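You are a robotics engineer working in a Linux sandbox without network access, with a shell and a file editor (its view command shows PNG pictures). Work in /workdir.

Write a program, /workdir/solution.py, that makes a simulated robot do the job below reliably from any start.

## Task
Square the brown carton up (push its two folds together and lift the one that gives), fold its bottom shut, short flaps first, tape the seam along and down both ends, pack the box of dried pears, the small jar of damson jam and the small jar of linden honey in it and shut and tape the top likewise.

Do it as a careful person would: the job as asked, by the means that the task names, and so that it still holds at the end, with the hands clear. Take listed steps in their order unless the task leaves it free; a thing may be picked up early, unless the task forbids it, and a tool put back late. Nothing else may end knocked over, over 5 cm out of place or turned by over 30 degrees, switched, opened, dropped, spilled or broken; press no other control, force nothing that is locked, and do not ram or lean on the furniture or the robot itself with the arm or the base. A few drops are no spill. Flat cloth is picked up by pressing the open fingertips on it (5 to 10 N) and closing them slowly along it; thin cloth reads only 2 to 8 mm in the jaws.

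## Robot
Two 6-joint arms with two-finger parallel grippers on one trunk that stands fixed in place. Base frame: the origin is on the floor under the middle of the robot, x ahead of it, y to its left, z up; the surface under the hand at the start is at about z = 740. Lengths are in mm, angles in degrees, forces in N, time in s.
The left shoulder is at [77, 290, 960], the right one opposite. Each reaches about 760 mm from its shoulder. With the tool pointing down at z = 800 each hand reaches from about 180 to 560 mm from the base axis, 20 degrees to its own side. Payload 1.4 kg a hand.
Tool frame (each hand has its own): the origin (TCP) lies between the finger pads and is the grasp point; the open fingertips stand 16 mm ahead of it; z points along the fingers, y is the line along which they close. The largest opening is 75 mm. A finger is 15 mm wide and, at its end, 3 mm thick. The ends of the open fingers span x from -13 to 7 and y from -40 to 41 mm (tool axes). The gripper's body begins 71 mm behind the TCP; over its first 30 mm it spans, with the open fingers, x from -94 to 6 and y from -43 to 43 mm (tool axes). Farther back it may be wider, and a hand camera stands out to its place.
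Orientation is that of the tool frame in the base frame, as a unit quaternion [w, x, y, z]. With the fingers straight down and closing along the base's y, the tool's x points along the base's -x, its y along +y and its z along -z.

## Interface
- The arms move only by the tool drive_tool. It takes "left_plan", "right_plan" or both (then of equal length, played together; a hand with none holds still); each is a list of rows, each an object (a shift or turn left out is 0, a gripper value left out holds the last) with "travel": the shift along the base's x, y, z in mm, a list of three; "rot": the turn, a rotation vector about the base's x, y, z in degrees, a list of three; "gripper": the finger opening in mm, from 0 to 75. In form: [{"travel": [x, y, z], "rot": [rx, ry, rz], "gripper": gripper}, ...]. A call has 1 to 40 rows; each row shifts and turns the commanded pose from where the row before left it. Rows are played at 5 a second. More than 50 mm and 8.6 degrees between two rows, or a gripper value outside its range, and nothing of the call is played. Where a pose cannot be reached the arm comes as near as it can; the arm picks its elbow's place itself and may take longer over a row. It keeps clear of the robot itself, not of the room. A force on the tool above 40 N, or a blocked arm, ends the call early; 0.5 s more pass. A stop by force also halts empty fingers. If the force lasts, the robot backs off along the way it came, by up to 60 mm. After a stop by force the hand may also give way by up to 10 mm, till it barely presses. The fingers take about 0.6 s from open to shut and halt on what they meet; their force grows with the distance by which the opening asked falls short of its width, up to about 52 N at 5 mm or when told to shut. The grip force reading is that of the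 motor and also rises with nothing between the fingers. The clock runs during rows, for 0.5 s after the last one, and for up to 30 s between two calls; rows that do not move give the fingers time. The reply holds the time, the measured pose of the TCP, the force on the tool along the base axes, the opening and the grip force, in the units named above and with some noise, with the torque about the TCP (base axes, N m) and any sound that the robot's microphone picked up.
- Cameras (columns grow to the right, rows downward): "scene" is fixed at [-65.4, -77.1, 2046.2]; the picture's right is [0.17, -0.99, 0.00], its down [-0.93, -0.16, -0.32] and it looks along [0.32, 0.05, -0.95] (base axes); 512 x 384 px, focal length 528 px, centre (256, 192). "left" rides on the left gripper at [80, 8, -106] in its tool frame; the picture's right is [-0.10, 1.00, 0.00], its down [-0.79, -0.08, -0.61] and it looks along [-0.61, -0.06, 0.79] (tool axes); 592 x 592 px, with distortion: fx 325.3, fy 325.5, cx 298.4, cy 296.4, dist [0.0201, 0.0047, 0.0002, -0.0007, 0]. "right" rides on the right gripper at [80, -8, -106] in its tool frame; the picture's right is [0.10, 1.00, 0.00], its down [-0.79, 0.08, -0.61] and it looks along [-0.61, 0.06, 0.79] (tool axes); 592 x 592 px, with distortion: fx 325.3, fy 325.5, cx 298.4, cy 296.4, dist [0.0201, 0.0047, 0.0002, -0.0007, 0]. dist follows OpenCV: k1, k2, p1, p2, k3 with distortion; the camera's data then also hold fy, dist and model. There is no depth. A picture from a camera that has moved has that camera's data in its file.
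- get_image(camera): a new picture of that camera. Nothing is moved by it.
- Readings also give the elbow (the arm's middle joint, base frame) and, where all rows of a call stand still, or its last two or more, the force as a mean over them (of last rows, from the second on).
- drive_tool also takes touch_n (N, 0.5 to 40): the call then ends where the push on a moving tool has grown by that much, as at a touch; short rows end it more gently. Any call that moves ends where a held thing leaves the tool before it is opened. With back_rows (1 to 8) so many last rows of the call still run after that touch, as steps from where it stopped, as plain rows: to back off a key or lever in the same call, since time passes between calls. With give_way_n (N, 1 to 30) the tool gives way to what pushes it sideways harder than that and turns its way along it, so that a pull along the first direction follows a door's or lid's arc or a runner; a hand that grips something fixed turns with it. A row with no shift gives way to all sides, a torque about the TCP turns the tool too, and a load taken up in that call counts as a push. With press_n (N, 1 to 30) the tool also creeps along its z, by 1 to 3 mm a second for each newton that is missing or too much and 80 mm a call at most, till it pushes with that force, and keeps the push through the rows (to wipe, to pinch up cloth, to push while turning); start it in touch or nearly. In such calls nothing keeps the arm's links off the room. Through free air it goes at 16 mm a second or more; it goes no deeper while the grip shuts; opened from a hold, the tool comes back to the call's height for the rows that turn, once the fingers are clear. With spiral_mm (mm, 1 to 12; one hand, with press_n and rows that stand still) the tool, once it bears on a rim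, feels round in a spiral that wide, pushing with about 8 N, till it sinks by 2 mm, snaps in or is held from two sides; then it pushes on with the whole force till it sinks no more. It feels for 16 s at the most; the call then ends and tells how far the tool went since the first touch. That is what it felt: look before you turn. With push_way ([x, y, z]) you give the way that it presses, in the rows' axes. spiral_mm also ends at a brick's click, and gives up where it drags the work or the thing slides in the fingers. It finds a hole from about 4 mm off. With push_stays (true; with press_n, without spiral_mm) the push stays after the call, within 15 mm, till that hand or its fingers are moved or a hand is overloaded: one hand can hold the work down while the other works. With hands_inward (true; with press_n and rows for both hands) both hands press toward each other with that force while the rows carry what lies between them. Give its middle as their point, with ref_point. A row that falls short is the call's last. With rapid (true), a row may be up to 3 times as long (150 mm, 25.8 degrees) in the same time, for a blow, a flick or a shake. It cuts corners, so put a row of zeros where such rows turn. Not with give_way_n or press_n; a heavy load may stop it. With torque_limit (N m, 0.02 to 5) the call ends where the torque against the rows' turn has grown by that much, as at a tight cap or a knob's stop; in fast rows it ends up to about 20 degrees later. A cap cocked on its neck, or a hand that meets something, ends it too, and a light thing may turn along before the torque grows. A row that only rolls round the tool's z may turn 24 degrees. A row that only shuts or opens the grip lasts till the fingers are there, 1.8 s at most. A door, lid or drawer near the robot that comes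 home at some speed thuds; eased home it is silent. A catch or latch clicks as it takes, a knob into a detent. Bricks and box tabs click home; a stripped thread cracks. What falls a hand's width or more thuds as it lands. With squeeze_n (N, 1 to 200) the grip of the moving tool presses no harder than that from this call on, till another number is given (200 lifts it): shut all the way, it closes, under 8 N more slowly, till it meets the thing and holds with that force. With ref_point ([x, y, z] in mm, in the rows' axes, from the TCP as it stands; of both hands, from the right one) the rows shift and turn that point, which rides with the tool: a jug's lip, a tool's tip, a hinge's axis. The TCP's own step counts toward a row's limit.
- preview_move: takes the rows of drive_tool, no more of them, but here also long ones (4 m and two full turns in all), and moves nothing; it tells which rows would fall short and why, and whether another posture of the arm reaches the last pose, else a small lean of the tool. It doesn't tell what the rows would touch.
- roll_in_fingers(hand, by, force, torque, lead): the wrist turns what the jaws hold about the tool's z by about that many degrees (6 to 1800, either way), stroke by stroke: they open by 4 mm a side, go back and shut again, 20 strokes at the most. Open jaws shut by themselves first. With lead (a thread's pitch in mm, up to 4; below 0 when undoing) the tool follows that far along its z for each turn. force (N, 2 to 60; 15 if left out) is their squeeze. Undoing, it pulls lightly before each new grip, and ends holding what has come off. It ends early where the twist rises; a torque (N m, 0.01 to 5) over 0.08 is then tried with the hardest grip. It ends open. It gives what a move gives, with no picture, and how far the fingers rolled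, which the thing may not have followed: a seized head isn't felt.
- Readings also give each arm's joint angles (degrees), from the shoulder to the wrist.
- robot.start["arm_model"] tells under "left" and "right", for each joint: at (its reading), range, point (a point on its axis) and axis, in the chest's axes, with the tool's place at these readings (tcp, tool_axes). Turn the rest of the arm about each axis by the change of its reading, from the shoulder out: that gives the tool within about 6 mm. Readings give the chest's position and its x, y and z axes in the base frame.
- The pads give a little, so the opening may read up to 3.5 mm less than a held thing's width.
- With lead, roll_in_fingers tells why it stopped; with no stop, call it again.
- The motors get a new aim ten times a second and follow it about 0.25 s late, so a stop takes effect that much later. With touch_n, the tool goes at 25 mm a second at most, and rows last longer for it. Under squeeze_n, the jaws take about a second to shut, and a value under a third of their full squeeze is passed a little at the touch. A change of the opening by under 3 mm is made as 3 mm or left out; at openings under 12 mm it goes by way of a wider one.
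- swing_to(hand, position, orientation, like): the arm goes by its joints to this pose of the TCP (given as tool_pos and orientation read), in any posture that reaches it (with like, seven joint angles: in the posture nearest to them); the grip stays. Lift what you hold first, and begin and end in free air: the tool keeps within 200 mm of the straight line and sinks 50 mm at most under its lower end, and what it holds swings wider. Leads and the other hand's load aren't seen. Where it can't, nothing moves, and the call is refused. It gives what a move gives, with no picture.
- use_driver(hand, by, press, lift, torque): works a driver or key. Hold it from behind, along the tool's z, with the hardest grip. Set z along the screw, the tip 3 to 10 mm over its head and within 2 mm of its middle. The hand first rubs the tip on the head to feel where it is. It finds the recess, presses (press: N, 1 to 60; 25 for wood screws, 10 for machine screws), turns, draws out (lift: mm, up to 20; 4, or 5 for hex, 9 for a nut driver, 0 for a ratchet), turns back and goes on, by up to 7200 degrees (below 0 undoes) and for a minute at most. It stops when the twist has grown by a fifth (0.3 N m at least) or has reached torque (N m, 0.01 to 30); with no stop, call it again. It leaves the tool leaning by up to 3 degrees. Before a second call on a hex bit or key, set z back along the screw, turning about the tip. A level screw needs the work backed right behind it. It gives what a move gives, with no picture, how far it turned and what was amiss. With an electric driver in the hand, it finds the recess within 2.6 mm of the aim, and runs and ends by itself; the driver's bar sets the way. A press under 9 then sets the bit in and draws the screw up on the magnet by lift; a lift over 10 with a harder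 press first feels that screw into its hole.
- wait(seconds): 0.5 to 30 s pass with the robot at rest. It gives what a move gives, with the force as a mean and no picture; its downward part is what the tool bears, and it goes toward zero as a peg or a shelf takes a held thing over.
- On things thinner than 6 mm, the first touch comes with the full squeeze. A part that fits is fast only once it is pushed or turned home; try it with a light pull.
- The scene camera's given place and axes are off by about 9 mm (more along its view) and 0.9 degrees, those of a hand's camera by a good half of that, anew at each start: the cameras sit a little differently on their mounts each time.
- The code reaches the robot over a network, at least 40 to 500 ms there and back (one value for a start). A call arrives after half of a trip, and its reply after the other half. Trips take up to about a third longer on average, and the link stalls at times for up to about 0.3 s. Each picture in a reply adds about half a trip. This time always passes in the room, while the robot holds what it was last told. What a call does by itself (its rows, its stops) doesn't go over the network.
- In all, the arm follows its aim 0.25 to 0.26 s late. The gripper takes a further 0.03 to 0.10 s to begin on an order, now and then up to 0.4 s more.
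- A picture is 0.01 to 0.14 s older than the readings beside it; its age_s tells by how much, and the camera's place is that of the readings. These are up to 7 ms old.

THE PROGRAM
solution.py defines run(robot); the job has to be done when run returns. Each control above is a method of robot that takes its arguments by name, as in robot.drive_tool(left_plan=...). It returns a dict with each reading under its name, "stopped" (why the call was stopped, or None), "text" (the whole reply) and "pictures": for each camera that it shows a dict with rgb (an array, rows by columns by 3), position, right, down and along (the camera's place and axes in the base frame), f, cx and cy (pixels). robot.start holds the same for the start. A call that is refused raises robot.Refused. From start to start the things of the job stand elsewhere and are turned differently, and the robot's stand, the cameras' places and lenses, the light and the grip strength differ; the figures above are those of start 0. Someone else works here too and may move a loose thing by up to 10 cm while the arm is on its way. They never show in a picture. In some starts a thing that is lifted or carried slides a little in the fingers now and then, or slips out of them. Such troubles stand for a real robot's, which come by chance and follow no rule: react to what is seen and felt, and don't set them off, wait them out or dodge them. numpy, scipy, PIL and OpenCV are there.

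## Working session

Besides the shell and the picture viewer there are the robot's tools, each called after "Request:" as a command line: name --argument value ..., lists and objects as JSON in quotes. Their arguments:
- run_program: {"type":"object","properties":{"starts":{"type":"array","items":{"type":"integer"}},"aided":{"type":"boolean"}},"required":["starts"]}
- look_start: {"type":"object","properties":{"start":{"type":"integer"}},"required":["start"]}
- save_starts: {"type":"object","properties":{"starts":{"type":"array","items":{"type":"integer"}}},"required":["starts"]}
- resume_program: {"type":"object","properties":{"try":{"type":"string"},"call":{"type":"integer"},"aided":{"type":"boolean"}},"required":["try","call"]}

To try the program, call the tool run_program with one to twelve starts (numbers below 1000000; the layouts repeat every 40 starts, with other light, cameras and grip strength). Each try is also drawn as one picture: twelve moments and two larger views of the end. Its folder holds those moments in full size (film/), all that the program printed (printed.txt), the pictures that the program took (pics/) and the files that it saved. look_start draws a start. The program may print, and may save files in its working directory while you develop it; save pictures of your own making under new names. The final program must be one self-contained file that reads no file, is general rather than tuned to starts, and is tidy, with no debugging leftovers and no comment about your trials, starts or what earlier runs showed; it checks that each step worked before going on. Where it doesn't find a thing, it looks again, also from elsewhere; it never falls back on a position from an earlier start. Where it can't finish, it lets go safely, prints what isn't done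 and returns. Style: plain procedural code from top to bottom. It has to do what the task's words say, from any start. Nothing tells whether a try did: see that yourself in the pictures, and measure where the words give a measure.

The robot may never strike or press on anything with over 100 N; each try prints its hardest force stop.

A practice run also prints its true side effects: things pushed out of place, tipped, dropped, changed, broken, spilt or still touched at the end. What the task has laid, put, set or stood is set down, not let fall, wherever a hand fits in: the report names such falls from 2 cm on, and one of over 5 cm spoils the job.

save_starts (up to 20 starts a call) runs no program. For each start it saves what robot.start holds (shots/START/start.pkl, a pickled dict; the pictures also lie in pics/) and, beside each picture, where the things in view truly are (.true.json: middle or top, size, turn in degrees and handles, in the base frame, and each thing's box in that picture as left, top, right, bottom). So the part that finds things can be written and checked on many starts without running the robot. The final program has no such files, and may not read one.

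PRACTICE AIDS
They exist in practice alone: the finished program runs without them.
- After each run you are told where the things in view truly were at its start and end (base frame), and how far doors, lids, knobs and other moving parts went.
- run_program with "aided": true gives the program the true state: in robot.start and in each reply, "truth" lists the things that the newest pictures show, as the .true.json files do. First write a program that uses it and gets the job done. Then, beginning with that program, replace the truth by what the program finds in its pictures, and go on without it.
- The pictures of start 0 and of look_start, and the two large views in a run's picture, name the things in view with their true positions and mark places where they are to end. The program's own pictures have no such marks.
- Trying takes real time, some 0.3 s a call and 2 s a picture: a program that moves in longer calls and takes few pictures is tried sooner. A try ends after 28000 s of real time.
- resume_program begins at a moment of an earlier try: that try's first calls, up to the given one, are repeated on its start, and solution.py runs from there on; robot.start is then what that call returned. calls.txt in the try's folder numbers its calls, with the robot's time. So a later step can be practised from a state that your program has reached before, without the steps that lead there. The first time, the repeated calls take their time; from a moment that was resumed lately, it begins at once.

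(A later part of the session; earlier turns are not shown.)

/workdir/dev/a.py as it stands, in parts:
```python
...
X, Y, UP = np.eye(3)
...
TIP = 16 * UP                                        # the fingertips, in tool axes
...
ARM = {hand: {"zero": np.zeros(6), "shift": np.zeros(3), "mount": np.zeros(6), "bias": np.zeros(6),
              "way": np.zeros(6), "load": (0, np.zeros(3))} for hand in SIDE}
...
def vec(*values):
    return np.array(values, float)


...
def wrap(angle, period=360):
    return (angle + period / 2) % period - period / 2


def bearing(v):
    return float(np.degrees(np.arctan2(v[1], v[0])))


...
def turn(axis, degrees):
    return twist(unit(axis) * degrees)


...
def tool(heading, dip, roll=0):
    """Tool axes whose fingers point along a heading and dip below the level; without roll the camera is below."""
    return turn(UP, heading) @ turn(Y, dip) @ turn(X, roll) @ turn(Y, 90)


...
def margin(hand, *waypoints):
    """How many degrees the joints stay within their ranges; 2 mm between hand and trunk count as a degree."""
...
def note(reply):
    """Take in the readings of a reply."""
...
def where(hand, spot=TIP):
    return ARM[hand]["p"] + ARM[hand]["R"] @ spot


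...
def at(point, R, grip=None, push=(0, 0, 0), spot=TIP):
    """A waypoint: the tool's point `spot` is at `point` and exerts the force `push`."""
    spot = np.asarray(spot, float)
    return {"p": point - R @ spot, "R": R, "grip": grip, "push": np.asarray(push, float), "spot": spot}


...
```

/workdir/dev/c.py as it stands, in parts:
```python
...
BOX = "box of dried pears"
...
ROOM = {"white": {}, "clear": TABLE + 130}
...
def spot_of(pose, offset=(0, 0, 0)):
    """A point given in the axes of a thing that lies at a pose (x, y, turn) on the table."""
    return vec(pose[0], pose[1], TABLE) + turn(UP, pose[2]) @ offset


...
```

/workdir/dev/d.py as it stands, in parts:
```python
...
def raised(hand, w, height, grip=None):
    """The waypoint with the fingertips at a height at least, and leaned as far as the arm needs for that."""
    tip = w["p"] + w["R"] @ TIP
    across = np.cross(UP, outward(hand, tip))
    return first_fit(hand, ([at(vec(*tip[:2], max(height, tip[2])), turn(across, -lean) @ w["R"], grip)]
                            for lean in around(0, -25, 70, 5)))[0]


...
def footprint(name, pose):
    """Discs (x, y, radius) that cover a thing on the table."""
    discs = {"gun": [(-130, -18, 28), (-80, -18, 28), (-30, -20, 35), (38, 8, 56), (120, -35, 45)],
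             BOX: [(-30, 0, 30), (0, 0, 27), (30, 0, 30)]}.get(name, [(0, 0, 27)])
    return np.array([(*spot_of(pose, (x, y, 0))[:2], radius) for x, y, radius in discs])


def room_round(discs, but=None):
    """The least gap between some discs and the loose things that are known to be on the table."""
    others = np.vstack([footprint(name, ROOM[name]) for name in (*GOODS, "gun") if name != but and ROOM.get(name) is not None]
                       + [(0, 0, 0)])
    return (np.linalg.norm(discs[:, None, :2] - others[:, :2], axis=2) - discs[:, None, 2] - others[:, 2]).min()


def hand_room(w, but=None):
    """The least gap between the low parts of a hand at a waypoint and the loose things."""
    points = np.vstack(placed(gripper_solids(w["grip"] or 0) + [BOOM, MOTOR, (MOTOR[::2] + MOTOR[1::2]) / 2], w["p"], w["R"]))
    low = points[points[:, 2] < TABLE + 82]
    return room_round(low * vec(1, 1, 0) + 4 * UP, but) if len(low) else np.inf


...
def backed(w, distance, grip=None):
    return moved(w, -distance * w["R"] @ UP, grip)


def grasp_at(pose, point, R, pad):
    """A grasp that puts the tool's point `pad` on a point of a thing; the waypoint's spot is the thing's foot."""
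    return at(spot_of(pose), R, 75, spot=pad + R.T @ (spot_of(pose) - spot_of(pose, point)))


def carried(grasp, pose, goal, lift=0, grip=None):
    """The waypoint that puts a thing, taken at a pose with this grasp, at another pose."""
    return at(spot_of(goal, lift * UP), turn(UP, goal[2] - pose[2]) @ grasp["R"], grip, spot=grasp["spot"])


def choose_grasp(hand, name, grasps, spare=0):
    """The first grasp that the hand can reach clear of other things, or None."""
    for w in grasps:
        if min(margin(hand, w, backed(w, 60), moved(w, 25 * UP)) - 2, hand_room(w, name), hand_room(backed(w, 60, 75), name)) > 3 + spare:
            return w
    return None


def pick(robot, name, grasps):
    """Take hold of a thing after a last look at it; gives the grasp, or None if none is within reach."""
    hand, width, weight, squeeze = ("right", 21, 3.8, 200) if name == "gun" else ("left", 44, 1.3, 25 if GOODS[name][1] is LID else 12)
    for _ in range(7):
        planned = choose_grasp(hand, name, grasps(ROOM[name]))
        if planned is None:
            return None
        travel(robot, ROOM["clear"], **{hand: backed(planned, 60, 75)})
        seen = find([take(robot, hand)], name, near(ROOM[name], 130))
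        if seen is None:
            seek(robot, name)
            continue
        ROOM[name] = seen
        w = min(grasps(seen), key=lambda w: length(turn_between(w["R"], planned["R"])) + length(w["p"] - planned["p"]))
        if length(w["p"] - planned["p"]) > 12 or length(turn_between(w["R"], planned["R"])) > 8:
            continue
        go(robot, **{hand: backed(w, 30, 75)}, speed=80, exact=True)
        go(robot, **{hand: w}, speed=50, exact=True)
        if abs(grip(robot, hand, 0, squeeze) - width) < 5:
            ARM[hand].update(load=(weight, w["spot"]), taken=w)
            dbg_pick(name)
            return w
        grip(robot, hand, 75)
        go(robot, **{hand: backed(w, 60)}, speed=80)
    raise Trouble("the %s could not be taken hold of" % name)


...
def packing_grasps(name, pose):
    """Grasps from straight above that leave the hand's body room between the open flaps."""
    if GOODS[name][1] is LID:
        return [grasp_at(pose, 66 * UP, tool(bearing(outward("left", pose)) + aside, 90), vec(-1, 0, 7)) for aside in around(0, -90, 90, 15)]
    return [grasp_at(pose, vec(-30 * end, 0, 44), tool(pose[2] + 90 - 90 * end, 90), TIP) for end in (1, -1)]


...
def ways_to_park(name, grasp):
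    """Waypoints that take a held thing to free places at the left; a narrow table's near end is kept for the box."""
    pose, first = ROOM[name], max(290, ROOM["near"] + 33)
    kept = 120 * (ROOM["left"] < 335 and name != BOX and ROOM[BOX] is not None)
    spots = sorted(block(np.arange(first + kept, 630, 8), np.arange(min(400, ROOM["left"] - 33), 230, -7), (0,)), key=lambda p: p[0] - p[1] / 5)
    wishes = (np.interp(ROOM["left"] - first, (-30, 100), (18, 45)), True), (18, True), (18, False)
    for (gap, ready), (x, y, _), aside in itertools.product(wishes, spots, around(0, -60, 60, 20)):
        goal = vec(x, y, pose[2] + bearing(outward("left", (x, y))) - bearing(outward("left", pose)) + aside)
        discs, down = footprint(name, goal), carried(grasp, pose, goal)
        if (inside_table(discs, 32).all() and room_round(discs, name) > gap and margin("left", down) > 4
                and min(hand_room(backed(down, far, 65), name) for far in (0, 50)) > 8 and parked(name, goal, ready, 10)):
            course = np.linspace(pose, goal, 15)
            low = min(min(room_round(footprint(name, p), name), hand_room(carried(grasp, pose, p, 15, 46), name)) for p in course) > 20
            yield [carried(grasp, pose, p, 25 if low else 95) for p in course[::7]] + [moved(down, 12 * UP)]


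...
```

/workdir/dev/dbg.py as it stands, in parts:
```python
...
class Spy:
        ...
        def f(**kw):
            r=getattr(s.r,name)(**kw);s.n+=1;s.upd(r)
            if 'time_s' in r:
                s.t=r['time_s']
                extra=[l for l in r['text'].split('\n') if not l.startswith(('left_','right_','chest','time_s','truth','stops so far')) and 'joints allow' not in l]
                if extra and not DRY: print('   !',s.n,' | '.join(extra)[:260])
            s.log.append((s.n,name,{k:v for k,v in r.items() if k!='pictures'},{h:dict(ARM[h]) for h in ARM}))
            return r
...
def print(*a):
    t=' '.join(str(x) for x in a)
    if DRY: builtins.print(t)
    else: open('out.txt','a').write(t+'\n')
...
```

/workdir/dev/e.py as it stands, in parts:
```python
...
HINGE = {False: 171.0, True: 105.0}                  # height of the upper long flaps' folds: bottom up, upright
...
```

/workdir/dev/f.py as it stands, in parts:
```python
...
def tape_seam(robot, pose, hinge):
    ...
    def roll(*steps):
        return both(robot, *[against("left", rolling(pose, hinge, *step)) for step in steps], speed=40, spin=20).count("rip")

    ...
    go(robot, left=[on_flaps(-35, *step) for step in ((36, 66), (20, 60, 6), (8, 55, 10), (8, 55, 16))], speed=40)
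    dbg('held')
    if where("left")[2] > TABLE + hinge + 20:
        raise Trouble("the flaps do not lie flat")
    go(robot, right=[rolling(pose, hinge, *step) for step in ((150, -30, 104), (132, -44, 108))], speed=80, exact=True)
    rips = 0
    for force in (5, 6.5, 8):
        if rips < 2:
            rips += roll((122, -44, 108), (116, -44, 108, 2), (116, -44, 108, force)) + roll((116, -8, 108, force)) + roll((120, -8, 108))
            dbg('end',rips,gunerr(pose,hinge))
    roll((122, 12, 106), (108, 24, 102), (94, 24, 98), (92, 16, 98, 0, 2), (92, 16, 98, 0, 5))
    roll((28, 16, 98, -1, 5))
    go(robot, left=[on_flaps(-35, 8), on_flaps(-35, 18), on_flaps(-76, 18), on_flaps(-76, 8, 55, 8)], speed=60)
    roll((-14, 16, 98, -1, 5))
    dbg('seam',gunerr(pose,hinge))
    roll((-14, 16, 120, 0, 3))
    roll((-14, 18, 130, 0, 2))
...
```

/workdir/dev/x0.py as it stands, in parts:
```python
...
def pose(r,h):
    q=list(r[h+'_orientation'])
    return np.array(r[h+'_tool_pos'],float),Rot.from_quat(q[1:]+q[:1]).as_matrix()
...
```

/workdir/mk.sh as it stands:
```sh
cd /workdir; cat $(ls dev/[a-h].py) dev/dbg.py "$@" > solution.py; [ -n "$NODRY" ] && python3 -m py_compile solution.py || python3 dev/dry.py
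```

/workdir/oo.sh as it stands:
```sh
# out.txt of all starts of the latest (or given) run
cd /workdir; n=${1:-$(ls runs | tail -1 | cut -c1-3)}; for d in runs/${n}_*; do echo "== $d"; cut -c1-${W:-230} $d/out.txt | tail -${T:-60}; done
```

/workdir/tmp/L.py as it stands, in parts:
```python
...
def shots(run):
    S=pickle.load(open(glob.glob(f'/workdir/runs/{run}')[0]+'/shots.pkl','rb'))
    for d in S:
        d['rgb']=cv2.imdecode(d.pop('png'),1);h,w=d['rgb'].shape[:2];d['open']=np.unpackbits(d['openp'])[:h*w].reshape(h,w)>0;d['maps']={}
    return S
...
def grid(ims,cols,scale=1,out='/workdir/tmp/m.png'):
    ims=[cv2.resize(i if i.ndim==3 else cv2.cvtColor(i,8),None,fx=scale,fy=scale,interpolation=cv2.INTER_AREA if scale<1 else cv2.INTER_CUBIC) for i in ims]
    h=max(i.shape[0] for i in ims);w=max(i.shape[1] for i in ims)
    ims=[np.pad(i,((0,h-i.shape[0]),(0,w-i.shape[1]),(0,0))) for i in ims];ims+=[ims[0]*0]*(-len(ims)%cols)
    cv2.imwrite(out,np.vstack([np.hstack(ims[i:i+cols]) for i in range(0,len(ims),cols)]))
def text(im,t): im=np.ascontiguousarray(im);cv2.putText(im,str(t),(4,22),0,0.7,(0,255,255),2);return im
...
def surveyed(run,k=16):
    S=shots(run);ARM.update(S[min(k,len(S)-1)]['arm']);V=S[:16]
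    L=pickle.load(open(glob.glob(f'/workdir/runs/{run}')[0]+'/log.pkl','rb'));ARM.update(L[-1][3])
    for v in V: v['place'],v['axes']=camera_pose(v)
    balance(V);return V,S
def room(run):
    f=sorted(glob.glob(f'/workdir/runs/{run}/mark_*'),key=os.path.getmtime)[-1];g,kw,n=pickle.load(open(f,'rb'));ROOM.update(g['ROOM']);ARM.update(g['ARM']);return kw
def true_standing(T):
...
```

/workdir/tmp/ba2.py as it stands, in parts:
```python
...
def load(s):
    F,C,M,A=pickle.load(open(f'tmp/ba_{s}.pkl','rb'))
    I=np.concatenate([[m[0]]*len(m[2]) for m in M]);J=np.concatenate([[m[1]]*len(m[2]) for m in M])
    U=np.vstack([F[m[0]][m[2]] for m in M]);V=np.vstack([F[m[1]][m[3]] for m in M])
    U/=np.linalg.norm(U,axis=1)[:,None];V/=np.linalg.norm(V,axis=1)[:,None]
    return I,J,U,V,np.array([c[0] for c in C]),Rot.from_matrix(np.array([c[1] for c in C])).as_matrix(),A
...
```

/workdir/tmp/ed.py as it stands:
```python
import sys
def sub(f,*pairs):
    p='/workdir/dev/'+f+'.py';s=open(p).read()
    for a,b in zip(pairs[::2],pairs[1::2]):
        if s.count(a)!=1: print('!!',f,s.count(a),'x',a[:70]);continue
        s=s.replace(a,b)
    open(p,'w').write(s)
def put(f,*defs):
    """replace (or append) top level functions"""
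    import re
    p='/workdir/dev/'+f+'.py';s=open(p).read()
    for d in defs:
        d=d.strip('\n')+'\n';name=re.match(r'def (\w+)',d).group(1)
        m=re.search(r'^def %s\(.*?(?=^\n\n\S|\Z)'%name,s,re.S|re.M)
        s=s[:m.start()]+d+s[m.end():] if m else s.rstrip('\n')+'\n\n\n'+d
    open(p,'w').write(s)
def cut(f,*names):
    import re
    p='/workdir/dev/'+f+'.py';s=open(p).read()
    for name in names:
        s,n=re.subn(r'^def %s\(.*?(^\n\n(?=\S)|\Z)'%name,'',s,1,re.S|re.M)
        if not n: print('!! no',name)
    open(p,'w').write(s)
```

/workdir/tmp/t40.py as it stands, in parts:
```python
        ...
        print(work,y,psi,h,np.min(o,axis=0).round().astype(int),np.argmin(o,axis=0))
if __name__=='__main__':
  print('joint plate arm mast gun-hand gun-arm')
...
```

```bash
cd /workdir/tmp; cp t49.py t51.py; cat >> t51.py <<'E'
    g=ARM['left']['taken'];pose=ROOM[BOX]
    if pose is None: continue
    print('dip',np.degrees(np.arcsin(-g['R'][2,2])))
    for x in(0,15,30,60):
        goal=vec(ROOM['near']+64+x,ROOM['left']-40,0 if abs(wrap(pose[2]))<90 else 180);d=carried(g,pose,goal);print(goal,round(room_round(footprint(BOX,goal),BOX)),round(margin('left',d)),[round(hand_room(backed(d,f,65),BOX)) for f in(0,50)],[(round(margin('left',w)),round(hand_room(w,BOX))) for w in packing_grasps(BOX,goal)],[round(margin('left',carried(g,pose,p,95))) for p in np.linspace(pose,goal,3)])
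E
python3 t51.py 5 16
```

```text
5 266 304 ney jam pull !!the left hand finds no way to its workpears 1s
[array([533.1,  78.8, 104. ]), array([491. , 236. , 205.7]), array([419. , 271. , 240.8])]
dip 74.00000000000001
[330. 264. 180.] 2 15 [51, 64] [(-54, 29), (16, 85)] [-10, 44, 30]
[345. 264. 180.] -12 22 [37, 50] [(-54, 17), (23, 71)] [-10, 43, 36]
[360. 264. 180.] -27 30 [23, 36] [(-55, 7), (31, 56)] [-10, 43, 42]
[390. 264. 180.] -50 45 [0, 10] [(-56, 0), (46, 29)] [-10, 41, 49]
16 350 312 jam ney pull !!the left hand finds no way to its workpears 6s
[array([627.6, 128.1, -23. ]), array([503. , 279. ,  70.9]), array([567. , 244. ,  58.5])]
dip 58.00000000000001
[414. 272.   0.] 2 39 [48, 73] [(46, 85), (-57, 29)] [4, 62, 49]
[429. 272.   0.] -12 43 [34, 59] [(44, 71), (-57, 17)] [4, 60, 52]
[444. 272.   0.] -27 47 [20, 45] [(42, 56), (-58, 7)] [4, 58, 56]
[474. 272.   0.] -50 55 [-2, 17] [(38, 29), (-58, 0)] [4, 53, 63]
```

```bash
cd /workdir/tmp; python3 - <<'E'
from ed import *
sub('d','kept = 120 *','kept = 140 *','yield [carried(grasp, pose, p, 25 if low else 95) for p in course[::7]]','yield [raised("left", carried(grasp, pose, p, 25 if low else 95), 0) for p in course[::7]]',
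'def grasp_at(pose, point, R, pad):','def grasp_at(pose, point, R, pad, opening=75):','return at(spot_of(pose), R, 75, spot','return at(spot_of(pose), R, opening, spot',
'hand_room(backed(w, 60, 75), name)) > 3','hand_room(backed(w, 60, w["grip"]), name)) > 3','backed(w, 30, 75)','backed(w, 30, w["grip"])','tool(pose[2] + 90 - 90 * end, 90), TIP) for','tool(pose[2] + 90 - 90 * end, 90), TIP, 66) for')
E
time python3 t49.py 3 5 7 16;cd ..;  M=m2 ./mk.sh dev/x.py | tail -3
```

```text
3 156 400 ars jam ney / ars 0s
[None, None, None]
5 266 304 ney jam pull ars / 0s
[None, None, None]
[None, None, None]
16 350 312 jam ney pull ars / ney 3s
[None, None, None]
ALL DONE
dry left [-22. -18.  41. -68.  14. -95.] [ 50.  60. 148.  87. 111.  92.] t=947
dry right [-39. -19.  46. -76.  10. -92.] [ 52.  54. 145.  85. 141.  91.] t=947
real	0m4.660s
user	0m4.772s
sys	0m0.040s
```

Request:
resume_program --try "076_start36" --call 221 --aided true

```text
start 36: the program ran to its end; ended at 1348 s after 458 calls; force stops 0; side effects: none; picture: runs/077_start36/film.png
truly, at the start (base frame, mm): brown carton middle [396.0, -208.0, 742.0], turned -76.0 degrees; box of dried pears middle [406.0, 32.0, 770.0], turned -81.0 degrees; brown carton inside top [352.0, -219.0, 813.0], turned -76.0 degrees; small jar of damson jam middle [570.0, -117.0, 776.0], turned -27.0 degrees; small jar of linden honey middle [272.0, 84.0, 776.0], turned 138.0 degrees; brown carton back bottom flap middle [345.0, -365.0, 751.0], turned to 0.0 degrees (shut 90.0, open 0.0); brown carton front bottom flap middle [312.0, -229.0, 742.0], turned to 0.0 degrees (shut 90.0, open 0.0); brown carton left bottom flap middle [308.0, -199.0, 748.0], turned to 0.0 degrees (shut 90.0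, open 0.0); brown carton back wall middle [429.0, -344.0, 751.0], turned to 178.0 degrees (shut 90.0, open 0.0); brown carton left wall middle [389.0, -179.0, 748.0], turned to 2.0 degrees (shut 90.0, open 0.0); brown carton back top flap middle [513.0, -324.0, 751.0], turned to 0.0 degrees (shut 90.0, open 0.0); brown carton front top flap middle [480.0, -188.0, 742.0], turned to 0.0 degrees (shut 90.0, open 0.0); brown carton left top flap middle [469.0, -160.0, 748.0], turned to 0.0 degrees (shut 90.0, open 0.0); red tape gun middle [403.0, -588.0, 769.0], turned -12.0 degrees; carton leaflet middle [778.0, -313.0, 873.0], turned -93.0 degrees
truly, at the end (base frame, mm): brown carton middle [488.0, -35.0, 861.0], turned 126.0 degrees; box of dried pears middle [396.0, 294.0, 770.0], turned -104.0 degrees; brown carton inside top [430.0, -77.0, 906.0], turned 126.0 degrees; small jar of damson jam middle [516.0, 327.0, 776.0], turned -14.0 degrees; small jar of linden honey middle [297.0, 323.0, 776.0], turned -170.0 degrees; brown carton back wall middle [369.0, -114.0, 861.0], turned to 92.4 degrees (shut 90.0, open 0.0); brown carton back bottom flap middle [398.0, -94.0, 912.0], turned to 90.3 degrees (shut 90.0, open 0.0); brown carton left bottom flap middle [468.0, -128.0, 908.0], turned to 90.0 degrees (shut 90.0, open 0.0); red tape gun middle [438.0, -454.0, 769.0], turned 54.0 degrees; brown carton left wall middle [488.0, -157.0, 861.0], turned to 87.6 degrees (shut 90.0, open 0.0); brown carton back top flap middle [368.0, -115.0, 775.0], turned to -1.3 degrees (shut 90.0, open 0.0); brown carton front bottom flap middle [459.0, -56.0, 912.0], turned to 90.3 degrees (shut 90.0, open 0.0); brown carton left top flap middle [488.0, -157.0, 779.0], turned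 to 0.0 degrees (shut 90.0, open 0.0); brown carton right bottom flap middle [389.0, -22.0, 908.0], turned to 90.0 degrees (shut 90.0, open 0.0); brown carton right wall middle [369.0, 8.0, 861.0], turned to 87.6 degrees (shut 90.0, open 0.0); brown carton right top flap middle [369.0, 8.0, 779.0], turned to -0.0 degrees (shut 90.0, open 0.0)
truly, parts that move: brown carton back bottom flap turns from 90 (shut) to 0 (open) degrees: 0 at the start, -8.5 to 90.3 on the way, 90.3 at the end; brown carton front bottom flap turns from 90 (shut) to 0 (open) degrees: 0 at the start, -1.5 to 90.4 on the way, 90.3 at the end; brown carton left bottom flap turns from 90 (shut) to 0 (open) degrees: 0 at the start, 0 to 118.1 on the way, 90 at the end; brown carton back wall turns from 90 (shut) to 0 (open) degrees: 178 at the start, 45 to 178 on the way, 92.4 at the end; brown carton left wall turns from 90 (shut) to 0 (open) degrees: 2 at the start, 2 to 135 on the way, 87.6 at the end; brown carton back top flap turns from 90 (shut) to 0 (open) degrees: 0 at the start, -2.7 to 3.4 on the way, -1.3 at the end; brown carton front top flap turns from 90 (shut) to 0 (open) degrees: 0 at the start, -1.5 to 3.6 on the way, 1.6 at the end; brown carton left top flap turns from 90 (shut) to 0 (open) degrees: 0 at the start, 0 to 0 on the way, 0 at the end
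```

```bash
cd /workdir; ./oo.sh | head -1; W=150 T=200 ./oo.sh | sed 's/ t90//; s/heard: //' | cut -c1-135 | head -70
```

```text
== runs/077_start36
== runs/077_start36
resumed 076_start36/mark_m3.pkl
230 pick gun [ 401. -590.  -11.] err [-2.4  1. ]
246 standing [419 -83 -53  88] 0.95 err [-1.5  0.2 -0. ] 
260 pick gun [ 417. -448.   54.] err [-0.2 -2.9]
261 gun [190.7  25.5  -3.9] [197.5 -10.4] L e-1,-3,1 F-3,0,-1 g75 R e-6,5,-8 F-2,2,1 g22 C[361, -124, 861] y-53 Kb52 fb52 lb88 rb88 lw8
264 gun [185.8  24.8   5.9] [191.  -6.] L e0,-3,1 F-2,0,-1 g75 R e-10,4,-6 F4,-2,-4 g22 C[361, -124, 861] y-53 Kb52 fb52 lb88 rb88 lw87
268 held L e2,0,0 F0,1,20 g54 R e-9,3,-6 F3,-1,-3 g22 C[361, -124, 861] y-53 Kb87 fb90 lb90 rb90 lw87
   ! 275 rip
275 end 1 [127.4  -0.9 -10.7] L e3,0,1 F0,1,18 g54 R e4,-6,-3 F-3,0,-6 g22 C[361, -124, 861] y-53 Kb88 fb90 lb90 rb90 lw87
   ! 276 snap
278 end 1 [126.6  -2.7 -12.5] L e3,1,1 F-1,1,17 g55 R e2,-7,-4 F-4,0,-5 g22 C[361, -124, 861] y-53 Kb88 fb90 lb90 rb90 lw87
281 end 1 [125.5  -3.7 -11.4] L e2,0,1 F-1,2,18 g55 R e0,-7,-3 F-3,0,-5 g22 C[360, -124, 861] y-53 Kb88 fb90 lb90 rb90 lw87
285 seam [-34.5  -2.3  15.3] L e0,0,0 F-2,1,12 g55 R e-14,15,-1 F3,0,2 g22 C[363, -123, 861] y-53 Kb90 fb90 lb90 rb90 Kt2 lw87
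288 cut [-14.8  -3.3  27. ] L e0,0,0 F0,1,13 g55 R e-3,-1,7 F-5,-2,1 g22 C[363, -122, 861] y-53 Kb90 fb90 lb90 rb90 Kt3 lw87
291 gun [185.6  27.6   6.4] [191.6  -9.8] L e3,-1,-3 F0,0,-1 g55 R e-13,3,-4 F2,-1,-3 g22 C[367, -129, 861] y-53 Kb52 fb52 lb88 rb88 lw
304 standing [426 -92 -53  88] 0.97 err [-0.7 -4.1 -0.1] 
308 taped [0 0 0 0 0 0 0 0] L e0,-2,0 F1,-1,-1 g75 R e-8,6,-10 F0,1,-2 g75 C[367, -129, 861] y-53 Kb52 fb52 lb88 rb88 lw87
Trouble in taping one half of the bottom: the tape did not stick all along.
308 tape line 1505 L e0,-2,0 F1,-1,-1 g75 R e-8,6,-10 F0,1,-2 g75 C[367, -129, 861] y-53 Kb52 fb52 lb88 rb88 lw87
320 standing [425 -90 -53  89] 0.96 err [-1.7 -1.7 -0. ] 
331 pick gun [ 423. -437.   58.] err [-9.3  0.6]
332 gun [192.   26.5   2.5] [200.8  -4.5] L e5,0,0 F-3,1,-2 g75 R e1,-1,-2 F4,-2,0 g22 C[367, -129, 861] y-53 Kb52 fb52 lb88 rb88 lw87
335 gun [190.1  26.3   0.6] [192.7   0.2] L e5,0,1 F-2,0,-2 g75 R e-5,2,-4 F2,-2,-3 g22 C[367, -129, 861] y-53 Kb52 fb52 lb88 rb88 lw87
338 held L e1,1,1 F0,0,18 g54 R e-3,2,-4 F4,-2,-3 g22 C[367, -129, 861] y-53 Kb88 fb90 lb90 rb90 lw87
345 end 0 [125.9  -0.9  -8.1] L e1,0,2 F0,1,18 g54 R e3,-5,0 F-4,1,-5 g22 C[366, -129, 861] y-53 Kb89 fb90 lb90 rb90 lw87
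348 end 0 [127.2   1.5  -4.8] L e1,-1,1 F-2,2,17 g55 R e5,-5,3 F-4,1,-4 g22 C[366, -129, 861] y-53 Kb89 fb90 lb90 rb90 lw87
351 end 0 [131.    2.2  -2.8] L e1,-1,1 F0,2,17 g55 R e8,-8,5 F-3,0,-4 g22 C[366, -129, 861] y-53 Kb89 fb90 lb90 rb90 lw87
   ! 352 rip
   ! 353 rip, rip
   ! 355 rip
355 seam [-24.1  -5.4  14.7] L e-3,3,0 F-3,1,14 g55 R e-10,5,-1 F4,0,1 g22 C[366, -130, 861] y-53 Kb90 fb90 lb90 rb90 lw87
   ! 356 rip
358 cut [-10.1  -2.8  22.4] L e-2,3,0 F-1,2,13 g55 R e0,-5,2 F-4,-2,1 g22 C[368, -128, 861] y-53 Kb90 fb90 lb90 rb90 lw87
   ! 359 snap
361 gun [191.6  27.8   0.5] [193.7  -1. ] L e4,-2,1 F0,-1,-2 g55 R e0,0,3 F0,0,-2 g22 C[368, -129, 861] y-53 Kb90 fb90 lb90 rb90 lw87
372 standing [426 -92 -53  88] 0.97 err [-1.9 -3.1 -0.1] 
376 taped [0 0 1 1 1 1 1 0] L e5,-5,9 F0,0,-1 g75 R e4,-4,3 F2,1,2 g75 C[368, -129, 861] y-53 Kb90 fb90 lb90 rb90 lw87
Trouble in taping one half of the bottom: the tape did not stick all along.
376 tape line 1505 L e5,-5,9 F0,0,-1 g75 R e4,-4,3 F2,1,2 g75 C[368, -129, 861] y-53 Kb90 fb90 lb90 rb90 lw87
388 standing [426 -91 -53  89] 0.95 err [-1.3 -2.6 -0.2] 
399 pick gun [ 428. -451.   54.] err [-8.7  1.2]
400 gun [193.6  23.8   3.1] [199.1  -1.2] L e7,3,1 F-3,0,-1 g75 R e1,0,1 F0,-1,4 g22 C[368, -129, 861] y-53 Kb90 fb90 lb90 rb90 lw87
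403 gun [193.2  20.9  -3.6] [191.4   5.9] L e7,2,1 F-3,1,-2 g75 R e-3,2,-4 F2,-2,-3 g22 C[368, -129, 861] y-53 Kb90 fb90 lb90 rb90 lw87
405 held L e-10,7,0 F-1,2,21 g55 R e-2,1,-5 F3,-2,-3 g22 C[369, -129, 861] y-53 Kb90 fb90 lb90 rb90 lw87
   ! 412 rip
412 end 1 [128.    2.7  -6.6] L e-10,8,1 F-4,4,19 g55 R e7,-5,1 F-4,2,-4 g22 C[369, -129, 861] y-53 Kb90 fb90 lb90 rb90 lw87
   ! 413 snap
415 end 1 [128.3   3.1  -4.1] L e-10,8,1 F-3,3,20 g55 R e7,-5,4 F-2,1,-4 g22 C[369, -129, 861] y-53 Kb90 fb90 lb90 rb90 lw87
418 end 1 [129.1   2.9  -2.5] L e-10,7,1 F-2,2,21 g55 R e8,-6,5 F-3,1,-4 g22 C[369, -129, 861] y-53 Kb90 fb90 lb90 rb90 lw87
   ! 419 rip, rip
   ! 420 rip, rip
   ! 422 rip
422 seam [-22.3  -6.7  10.5] L e-5,5,-1 F-4,3,12 g55 R e-10,3,-6 F3,0,0 g22 C[369, -129, 861] y-53 Kb90 fb90 lb90 rb90 lw87
425 cut [-11.1  -2.8  23.5] L e-3,5,0 F-1,2,11 g55 R e-1,-4,3 F-6,-1,1 g22 C[371, -128, 861] y-53 Kb90 fb90 lb90 rb90 Kt3 lw87
   ! 426 snap
428 gun [193.7  22.9  -0. ] [191.2   2.8] L e4,-1,2 F-1,1,-1 g55 R e-1,1,2 F1,0,-3 g22 C[371, -129, 861] y-53 Kb90 fb90 lb90 rb90 lw87
439 standing [428 -92 -53  89] 0.97 err [-2.4 -3.6  0.1] 
439 taped [0 0 1 1 1 1 1 1] L e7,4,1 F-5,0,-2 g75 R e2,-9,2 F2,0,2 g75 C[371, -129, 861] y-53 Kb90 fb90 lb90 rb90 lw87
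MARK m4 call 440 t=870 C[371, -129, 861] y-53 Kb90 fb90 lb90 rb90 lw87
444 standing [428 -91 127  89] 0.96 err [-2.  -3.4  0.1] 
455 standing [414 -76  62  87] 0.95 err [-2.1 -2.1 -0.5] 
466 standing [418 -80  -2  87] 0.97 err [-2.2 -2.9  1. ] 
478 standing [418 -76 -54  89] 0.97 err [-1.8 -0.9  0.3] 
489 pick gun [ 429. -451.   52.] err [-9.5  2.6]
490 gun [192.8  24.8   3.7] [198.7  -0.4] L e5,4,-1 F3,0,0 g75 R e2,0,2 F-1,1,4 g22 C[479, -35, 861] y126 Kb90 fb90 lb90 rb90 lw87
493 gun [193.2  19.6  -3.9] [191.1   9. ] L e5,4,0 F2,0,1 g75 R e-6,2,-3 F2,-2,-2 g22 C[479, -35, 861] y126 Kb90 fb90 lb90 rb90 lw87
498 held L e-9,6,0 F-2,4,22 g55 R e-5,2,-4 F2,-2,-3 g22 C[481, -35, 861] y126 Kb90 fb90 lb90 rb90 lw87
504 end 0 [131.3   3.7  -7.2] L e-10,6,0 F-2,2,21 g55 R e10,-7,1 F-3,1,-4 g22 C[481, -35, 861] y126 Kb90 fb90 lb90 rb90 lw87
507 end 0 [130.2   2.   -7.7] L e-10,6,0 F-1,2,21 g55 R e8,-7,0 F-2,0,-4 g22 C[481, -35, 861] y126 Kb90 fb90 lb90 rb90 lw87
```

```bash
cd /workdir; grep -E "end |taped|rip|snap|rouble" runs/077*/out.txt | tail -32 | cut -c1-40 | tr '\n' '|'; echo; cd tmp; cat > t52.py <<'E'
from L import *
# true roller place in carton axes, from truth
def show(run,a,b):
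    Lg=pickle.load(open(glob.glob(f'../runs/{run}*')[0]+'/log.pkl','rb'));T={}
    for n,name,r,A in Lg:
        N={t['name'].replace('brown carton ',''):t for t in r.get('truth',[])};T.update(N)
        if a<=n<=b and 'time_s' in r and 'red tape gun' in N:
            p,_,_,up=true_standing(T);W=turn(UP,p[2]);loc=lambda x:W.T@(vec(*x)-spot_of(p,HINGE[up]*UP));g=N['red tape gun'];c,h=loc(g['centre']),loc(g['handles'][0]);ARM.update(A);note(r)
            d=c-h;pitch=-bearing(d[::2])+np.degrees(np.arctan2(18,93));yaw=np.degrees(np.arcsin(d[1]/93));ro=c+turn(Y,pitch)@vec(141.5,d[1]*1.52,-50.5)
            print(n,'true roller',ro.round(),'pitch %d lean %d'%(pitch,yaw),'read',loc(where('right',ARM['right']['goal']['spot'])).round(),'F',(W.T@ARM['right']['force']).round(),*re.findall('rip|snap',r['text'].split('heard')[-1] if 'heard' in r['text'] else ''))
if __name__=='__main__':
    for i in range(1,len(sys.argv),3): show(sys.argv[i],int(sys.argv[i+1]),int(sys.argv[i+2]))
E
python3 t52.py 077 272 277 077 343 344 077 502 503 076_start36 268 272
```

```text
   ! 419 heard: rip, rip|   ! 420 heard: rip, rip|   ! 422 heard: rip|   ! 426 heard: snap|439 taped [0 0 1 1 1 1 1 1] L e7,4,1 F-5|504 end 0 [131.3   3.7  -7.2] L e-10,6,0|507 end 0 [130.2   2.   -7.7] L e-10,6,0|510 end 0 [130.1   2.2  -6.2] L e-9,6,0 |   ! 511 heard: rip|   ! 512 heard: rip|   ! 514 heard: rip|   ! 518 heard: snap|534 taped [1 1 1 1 1 1 1 0] L e6,-2,6 F0|Trouble in taping the other half of the |569 end 0 [130.5   4.   -6.7] L e-11,8,1|572 end 0 [129.3   3.3  -5.4] L e-11,7,1|575 end 0 [128.2   2.3  -5.4] L e-12,8,0|   ! 576 heard: rip|   ! 577 heard: rip, rip|   ! 579 heard: rip|   ! 583 heard: snap|600 taped [1 1 1 1 1 1 1 0] L e4,-4,6 F1|Trouble in taping the other half of the |638 end 0 [126.1   1.8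  -5.5] L e-9,6,0 |641 end 0 [126.8   1.7  -1.7] L e-9,6,0 |644 end 0 [130.2   3.3  -1.5] L e-9,6,1 |   ! 645 heard: rip|   ! 646 heard: rip, rip|   ! 648 heard: rip|   ! 652 heard: snap|671 taped [1 1 1 1 1 1 1 0] L e4,-6,3 F1|Trouble in taping the other half of the |
272 true roller [114. -16. -48.] pitch 110 lean -6 read [127.  -5. -49.] F [ 3.  3. -3.]
273 true roller [141.  -7. -42.] pitch 103 lean -3 read [151.   7. -43.] F [ 3.  3. -5.]
274 true roller [143.  -5.  -4.] pitch 103 lean -2 read [156.  10.  -6.] F [-0. -0. -7.]
275 true roller [114. -14.  -9.] pitch 108 lean -5 read [127.  -2. -11.] F [-2. -2. -6.] rip
276 true roller [158.  -2. -39.] pitch 100 lean -1 read [168.  12. -40.] F [ 3.  3. -4.] snap
277 true roller [158.  -2.  -2.] pitch 100 lean -1 read [171.  13.  -3.] F [ 0.  1. -7.]
343 true roller [155.  12. -37.] pitch 100 lean 3 read [164.  13. -38.] F [ 3.  3. -4.]
344 true roller [158.  13.   1.] pitch 100 lean 4 read [167.  15.  -1.] F [ 0.  0. -6.]
502 true roller [145.  21. -33.] pitch 104 lean 9 read [160.  11. -42.] F [ 2.  2. -6.]
503 true roller [151.  26.   6.] pitch 102 lean 10 read [165.  16.  -1.] F [-0. -0. -7.]
268 true roller [117.   9. -44.] pitch 110 lean 2 read [127.  -2. -49.] F [ 3.  2. -3.]
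269 true roller [116.   8. -42.] pitch 110 lean 2 read [127.  -2. -48.] F [ 2.  3. -4.]
270 true roller [115.   9. -39.] pitch 109 lean 4 read [125.   0. -45.] F [ 8.  1. -5.]
271 true roller [115.   9. -40.] pitch 108 lean 3 read [124.   2. -44.] F [ 9.  1. -4.] rip
272 true roller [115.   9.  -9.] pitch 108 lean 3 read [123.   2. -12.] F [ 7. -1. -7.] rip
```

```bash
cd /workdir/tmp; python3 - <<'E'
from ed import *
sub('f','(116, -44, 108, 2), (116, -44, 108, force)) + roll((116, -8, 108, force))','(116, -44, 108, -2), (116, -44, 108, -force)) + roll((116, -8, 108, -force))')
E
python3 t52.py 077 282 285 077 352 355 077 419 420 077 511 514 077 576 577 | cut -c1-100; python3 - <<'E'
from L import *
S=shots('077*');room('077*');V=[v for v in S if v['by'][-1]=='check_gun']
F=sorted(glob.glob('../runs/077*/film/*'));print([f.split('/')[-1] for f in F][:3],[v['n'] for v in V])
grid([text(v['rgb'][:330,:,::-1].copy(),v['n']) for v in V if v['n'] in(261,264,490,493)],4,0.5)
E
```

```text
282 true roller [ 70. -18.  15.] pitch 100 lean -6 read [82. -5. 16.] F [3. 0. 4.]
283 true roller [ -8. -16.  15.] pitch 103 lean -6 read [ 8. -3. 15.] F [2. 1. 3.]
284 true roller [-10. -21.  15.] pitch 103 lean -7 read [ 5. -7. 15.] F [1. 2. 1.]
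285 true roller [-50. -21.  15.] pitch 103 lean -7 read [-36.  -5.  15.] F [2. 2. 2.]
352 true roller [79. -4. 15.] pitch 99 lean 0 read [91. -2. 15.] F [2. 0. 2.] rip
353 true roller [ 4. -6. 16.] pitch 100 lean 0 read [18. -6. 15.] F [3. 2. 1.] rip rip
354 true roller [ 5. -9. 15.] pitch 100 lean -1 read [17. -6. 15.] F [3. 3. 1.]
355 true roller [-38.  -6.  16.] pitch 100 lean 0 read [-24.  -6.  15.] F [2. 3. 1.] rip
419 true roller [73. -0. 16.] pitch 102 lean 3 read [91. -8.  9.] F [ 1. -1.  2.] rip rip
420 true roller [ 4. -1. 17.] pitch 103 lean 3 read [23. -9. 10.] F [3. 3. 1.] rip rip
511 true roller [70.  4. 15.] pitch 102 lean 4 read [87. -7.  8.] F [ 1. -0.  3.] rip
512 true roller [ 2.  1. 16.] pitch 103 lean 4 read [21. -9.  9.] F [2. 2. 3.] rip
513 true roller [ 2.  1. 16.] pitch 103 lean 4 read [ 21. -10.   8.] F [2. 2. 0.]
514 true roller [-41.   3.  16.] pitch 103 lean 4 read [-22.  -9.   9.] F [2. 1. 1.] rip
576 true roller [71.  2. 15.] pitch 102 lean 3 read [88. -7. 10.] F [1. 0. 3.] rip
577 true roller [ 2.  2. 16.] pitch 103 lean 4 read [20. -8. 10.] F [2. 2. 1.] rip rip
['00_0s.png', '01_35s.png', '02_86s.png'] [261, 264, 291, 332, 335, 361, 400, 403, 428, 490, 493, 520, 558, 561, 585, 626, 629, 654]
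```

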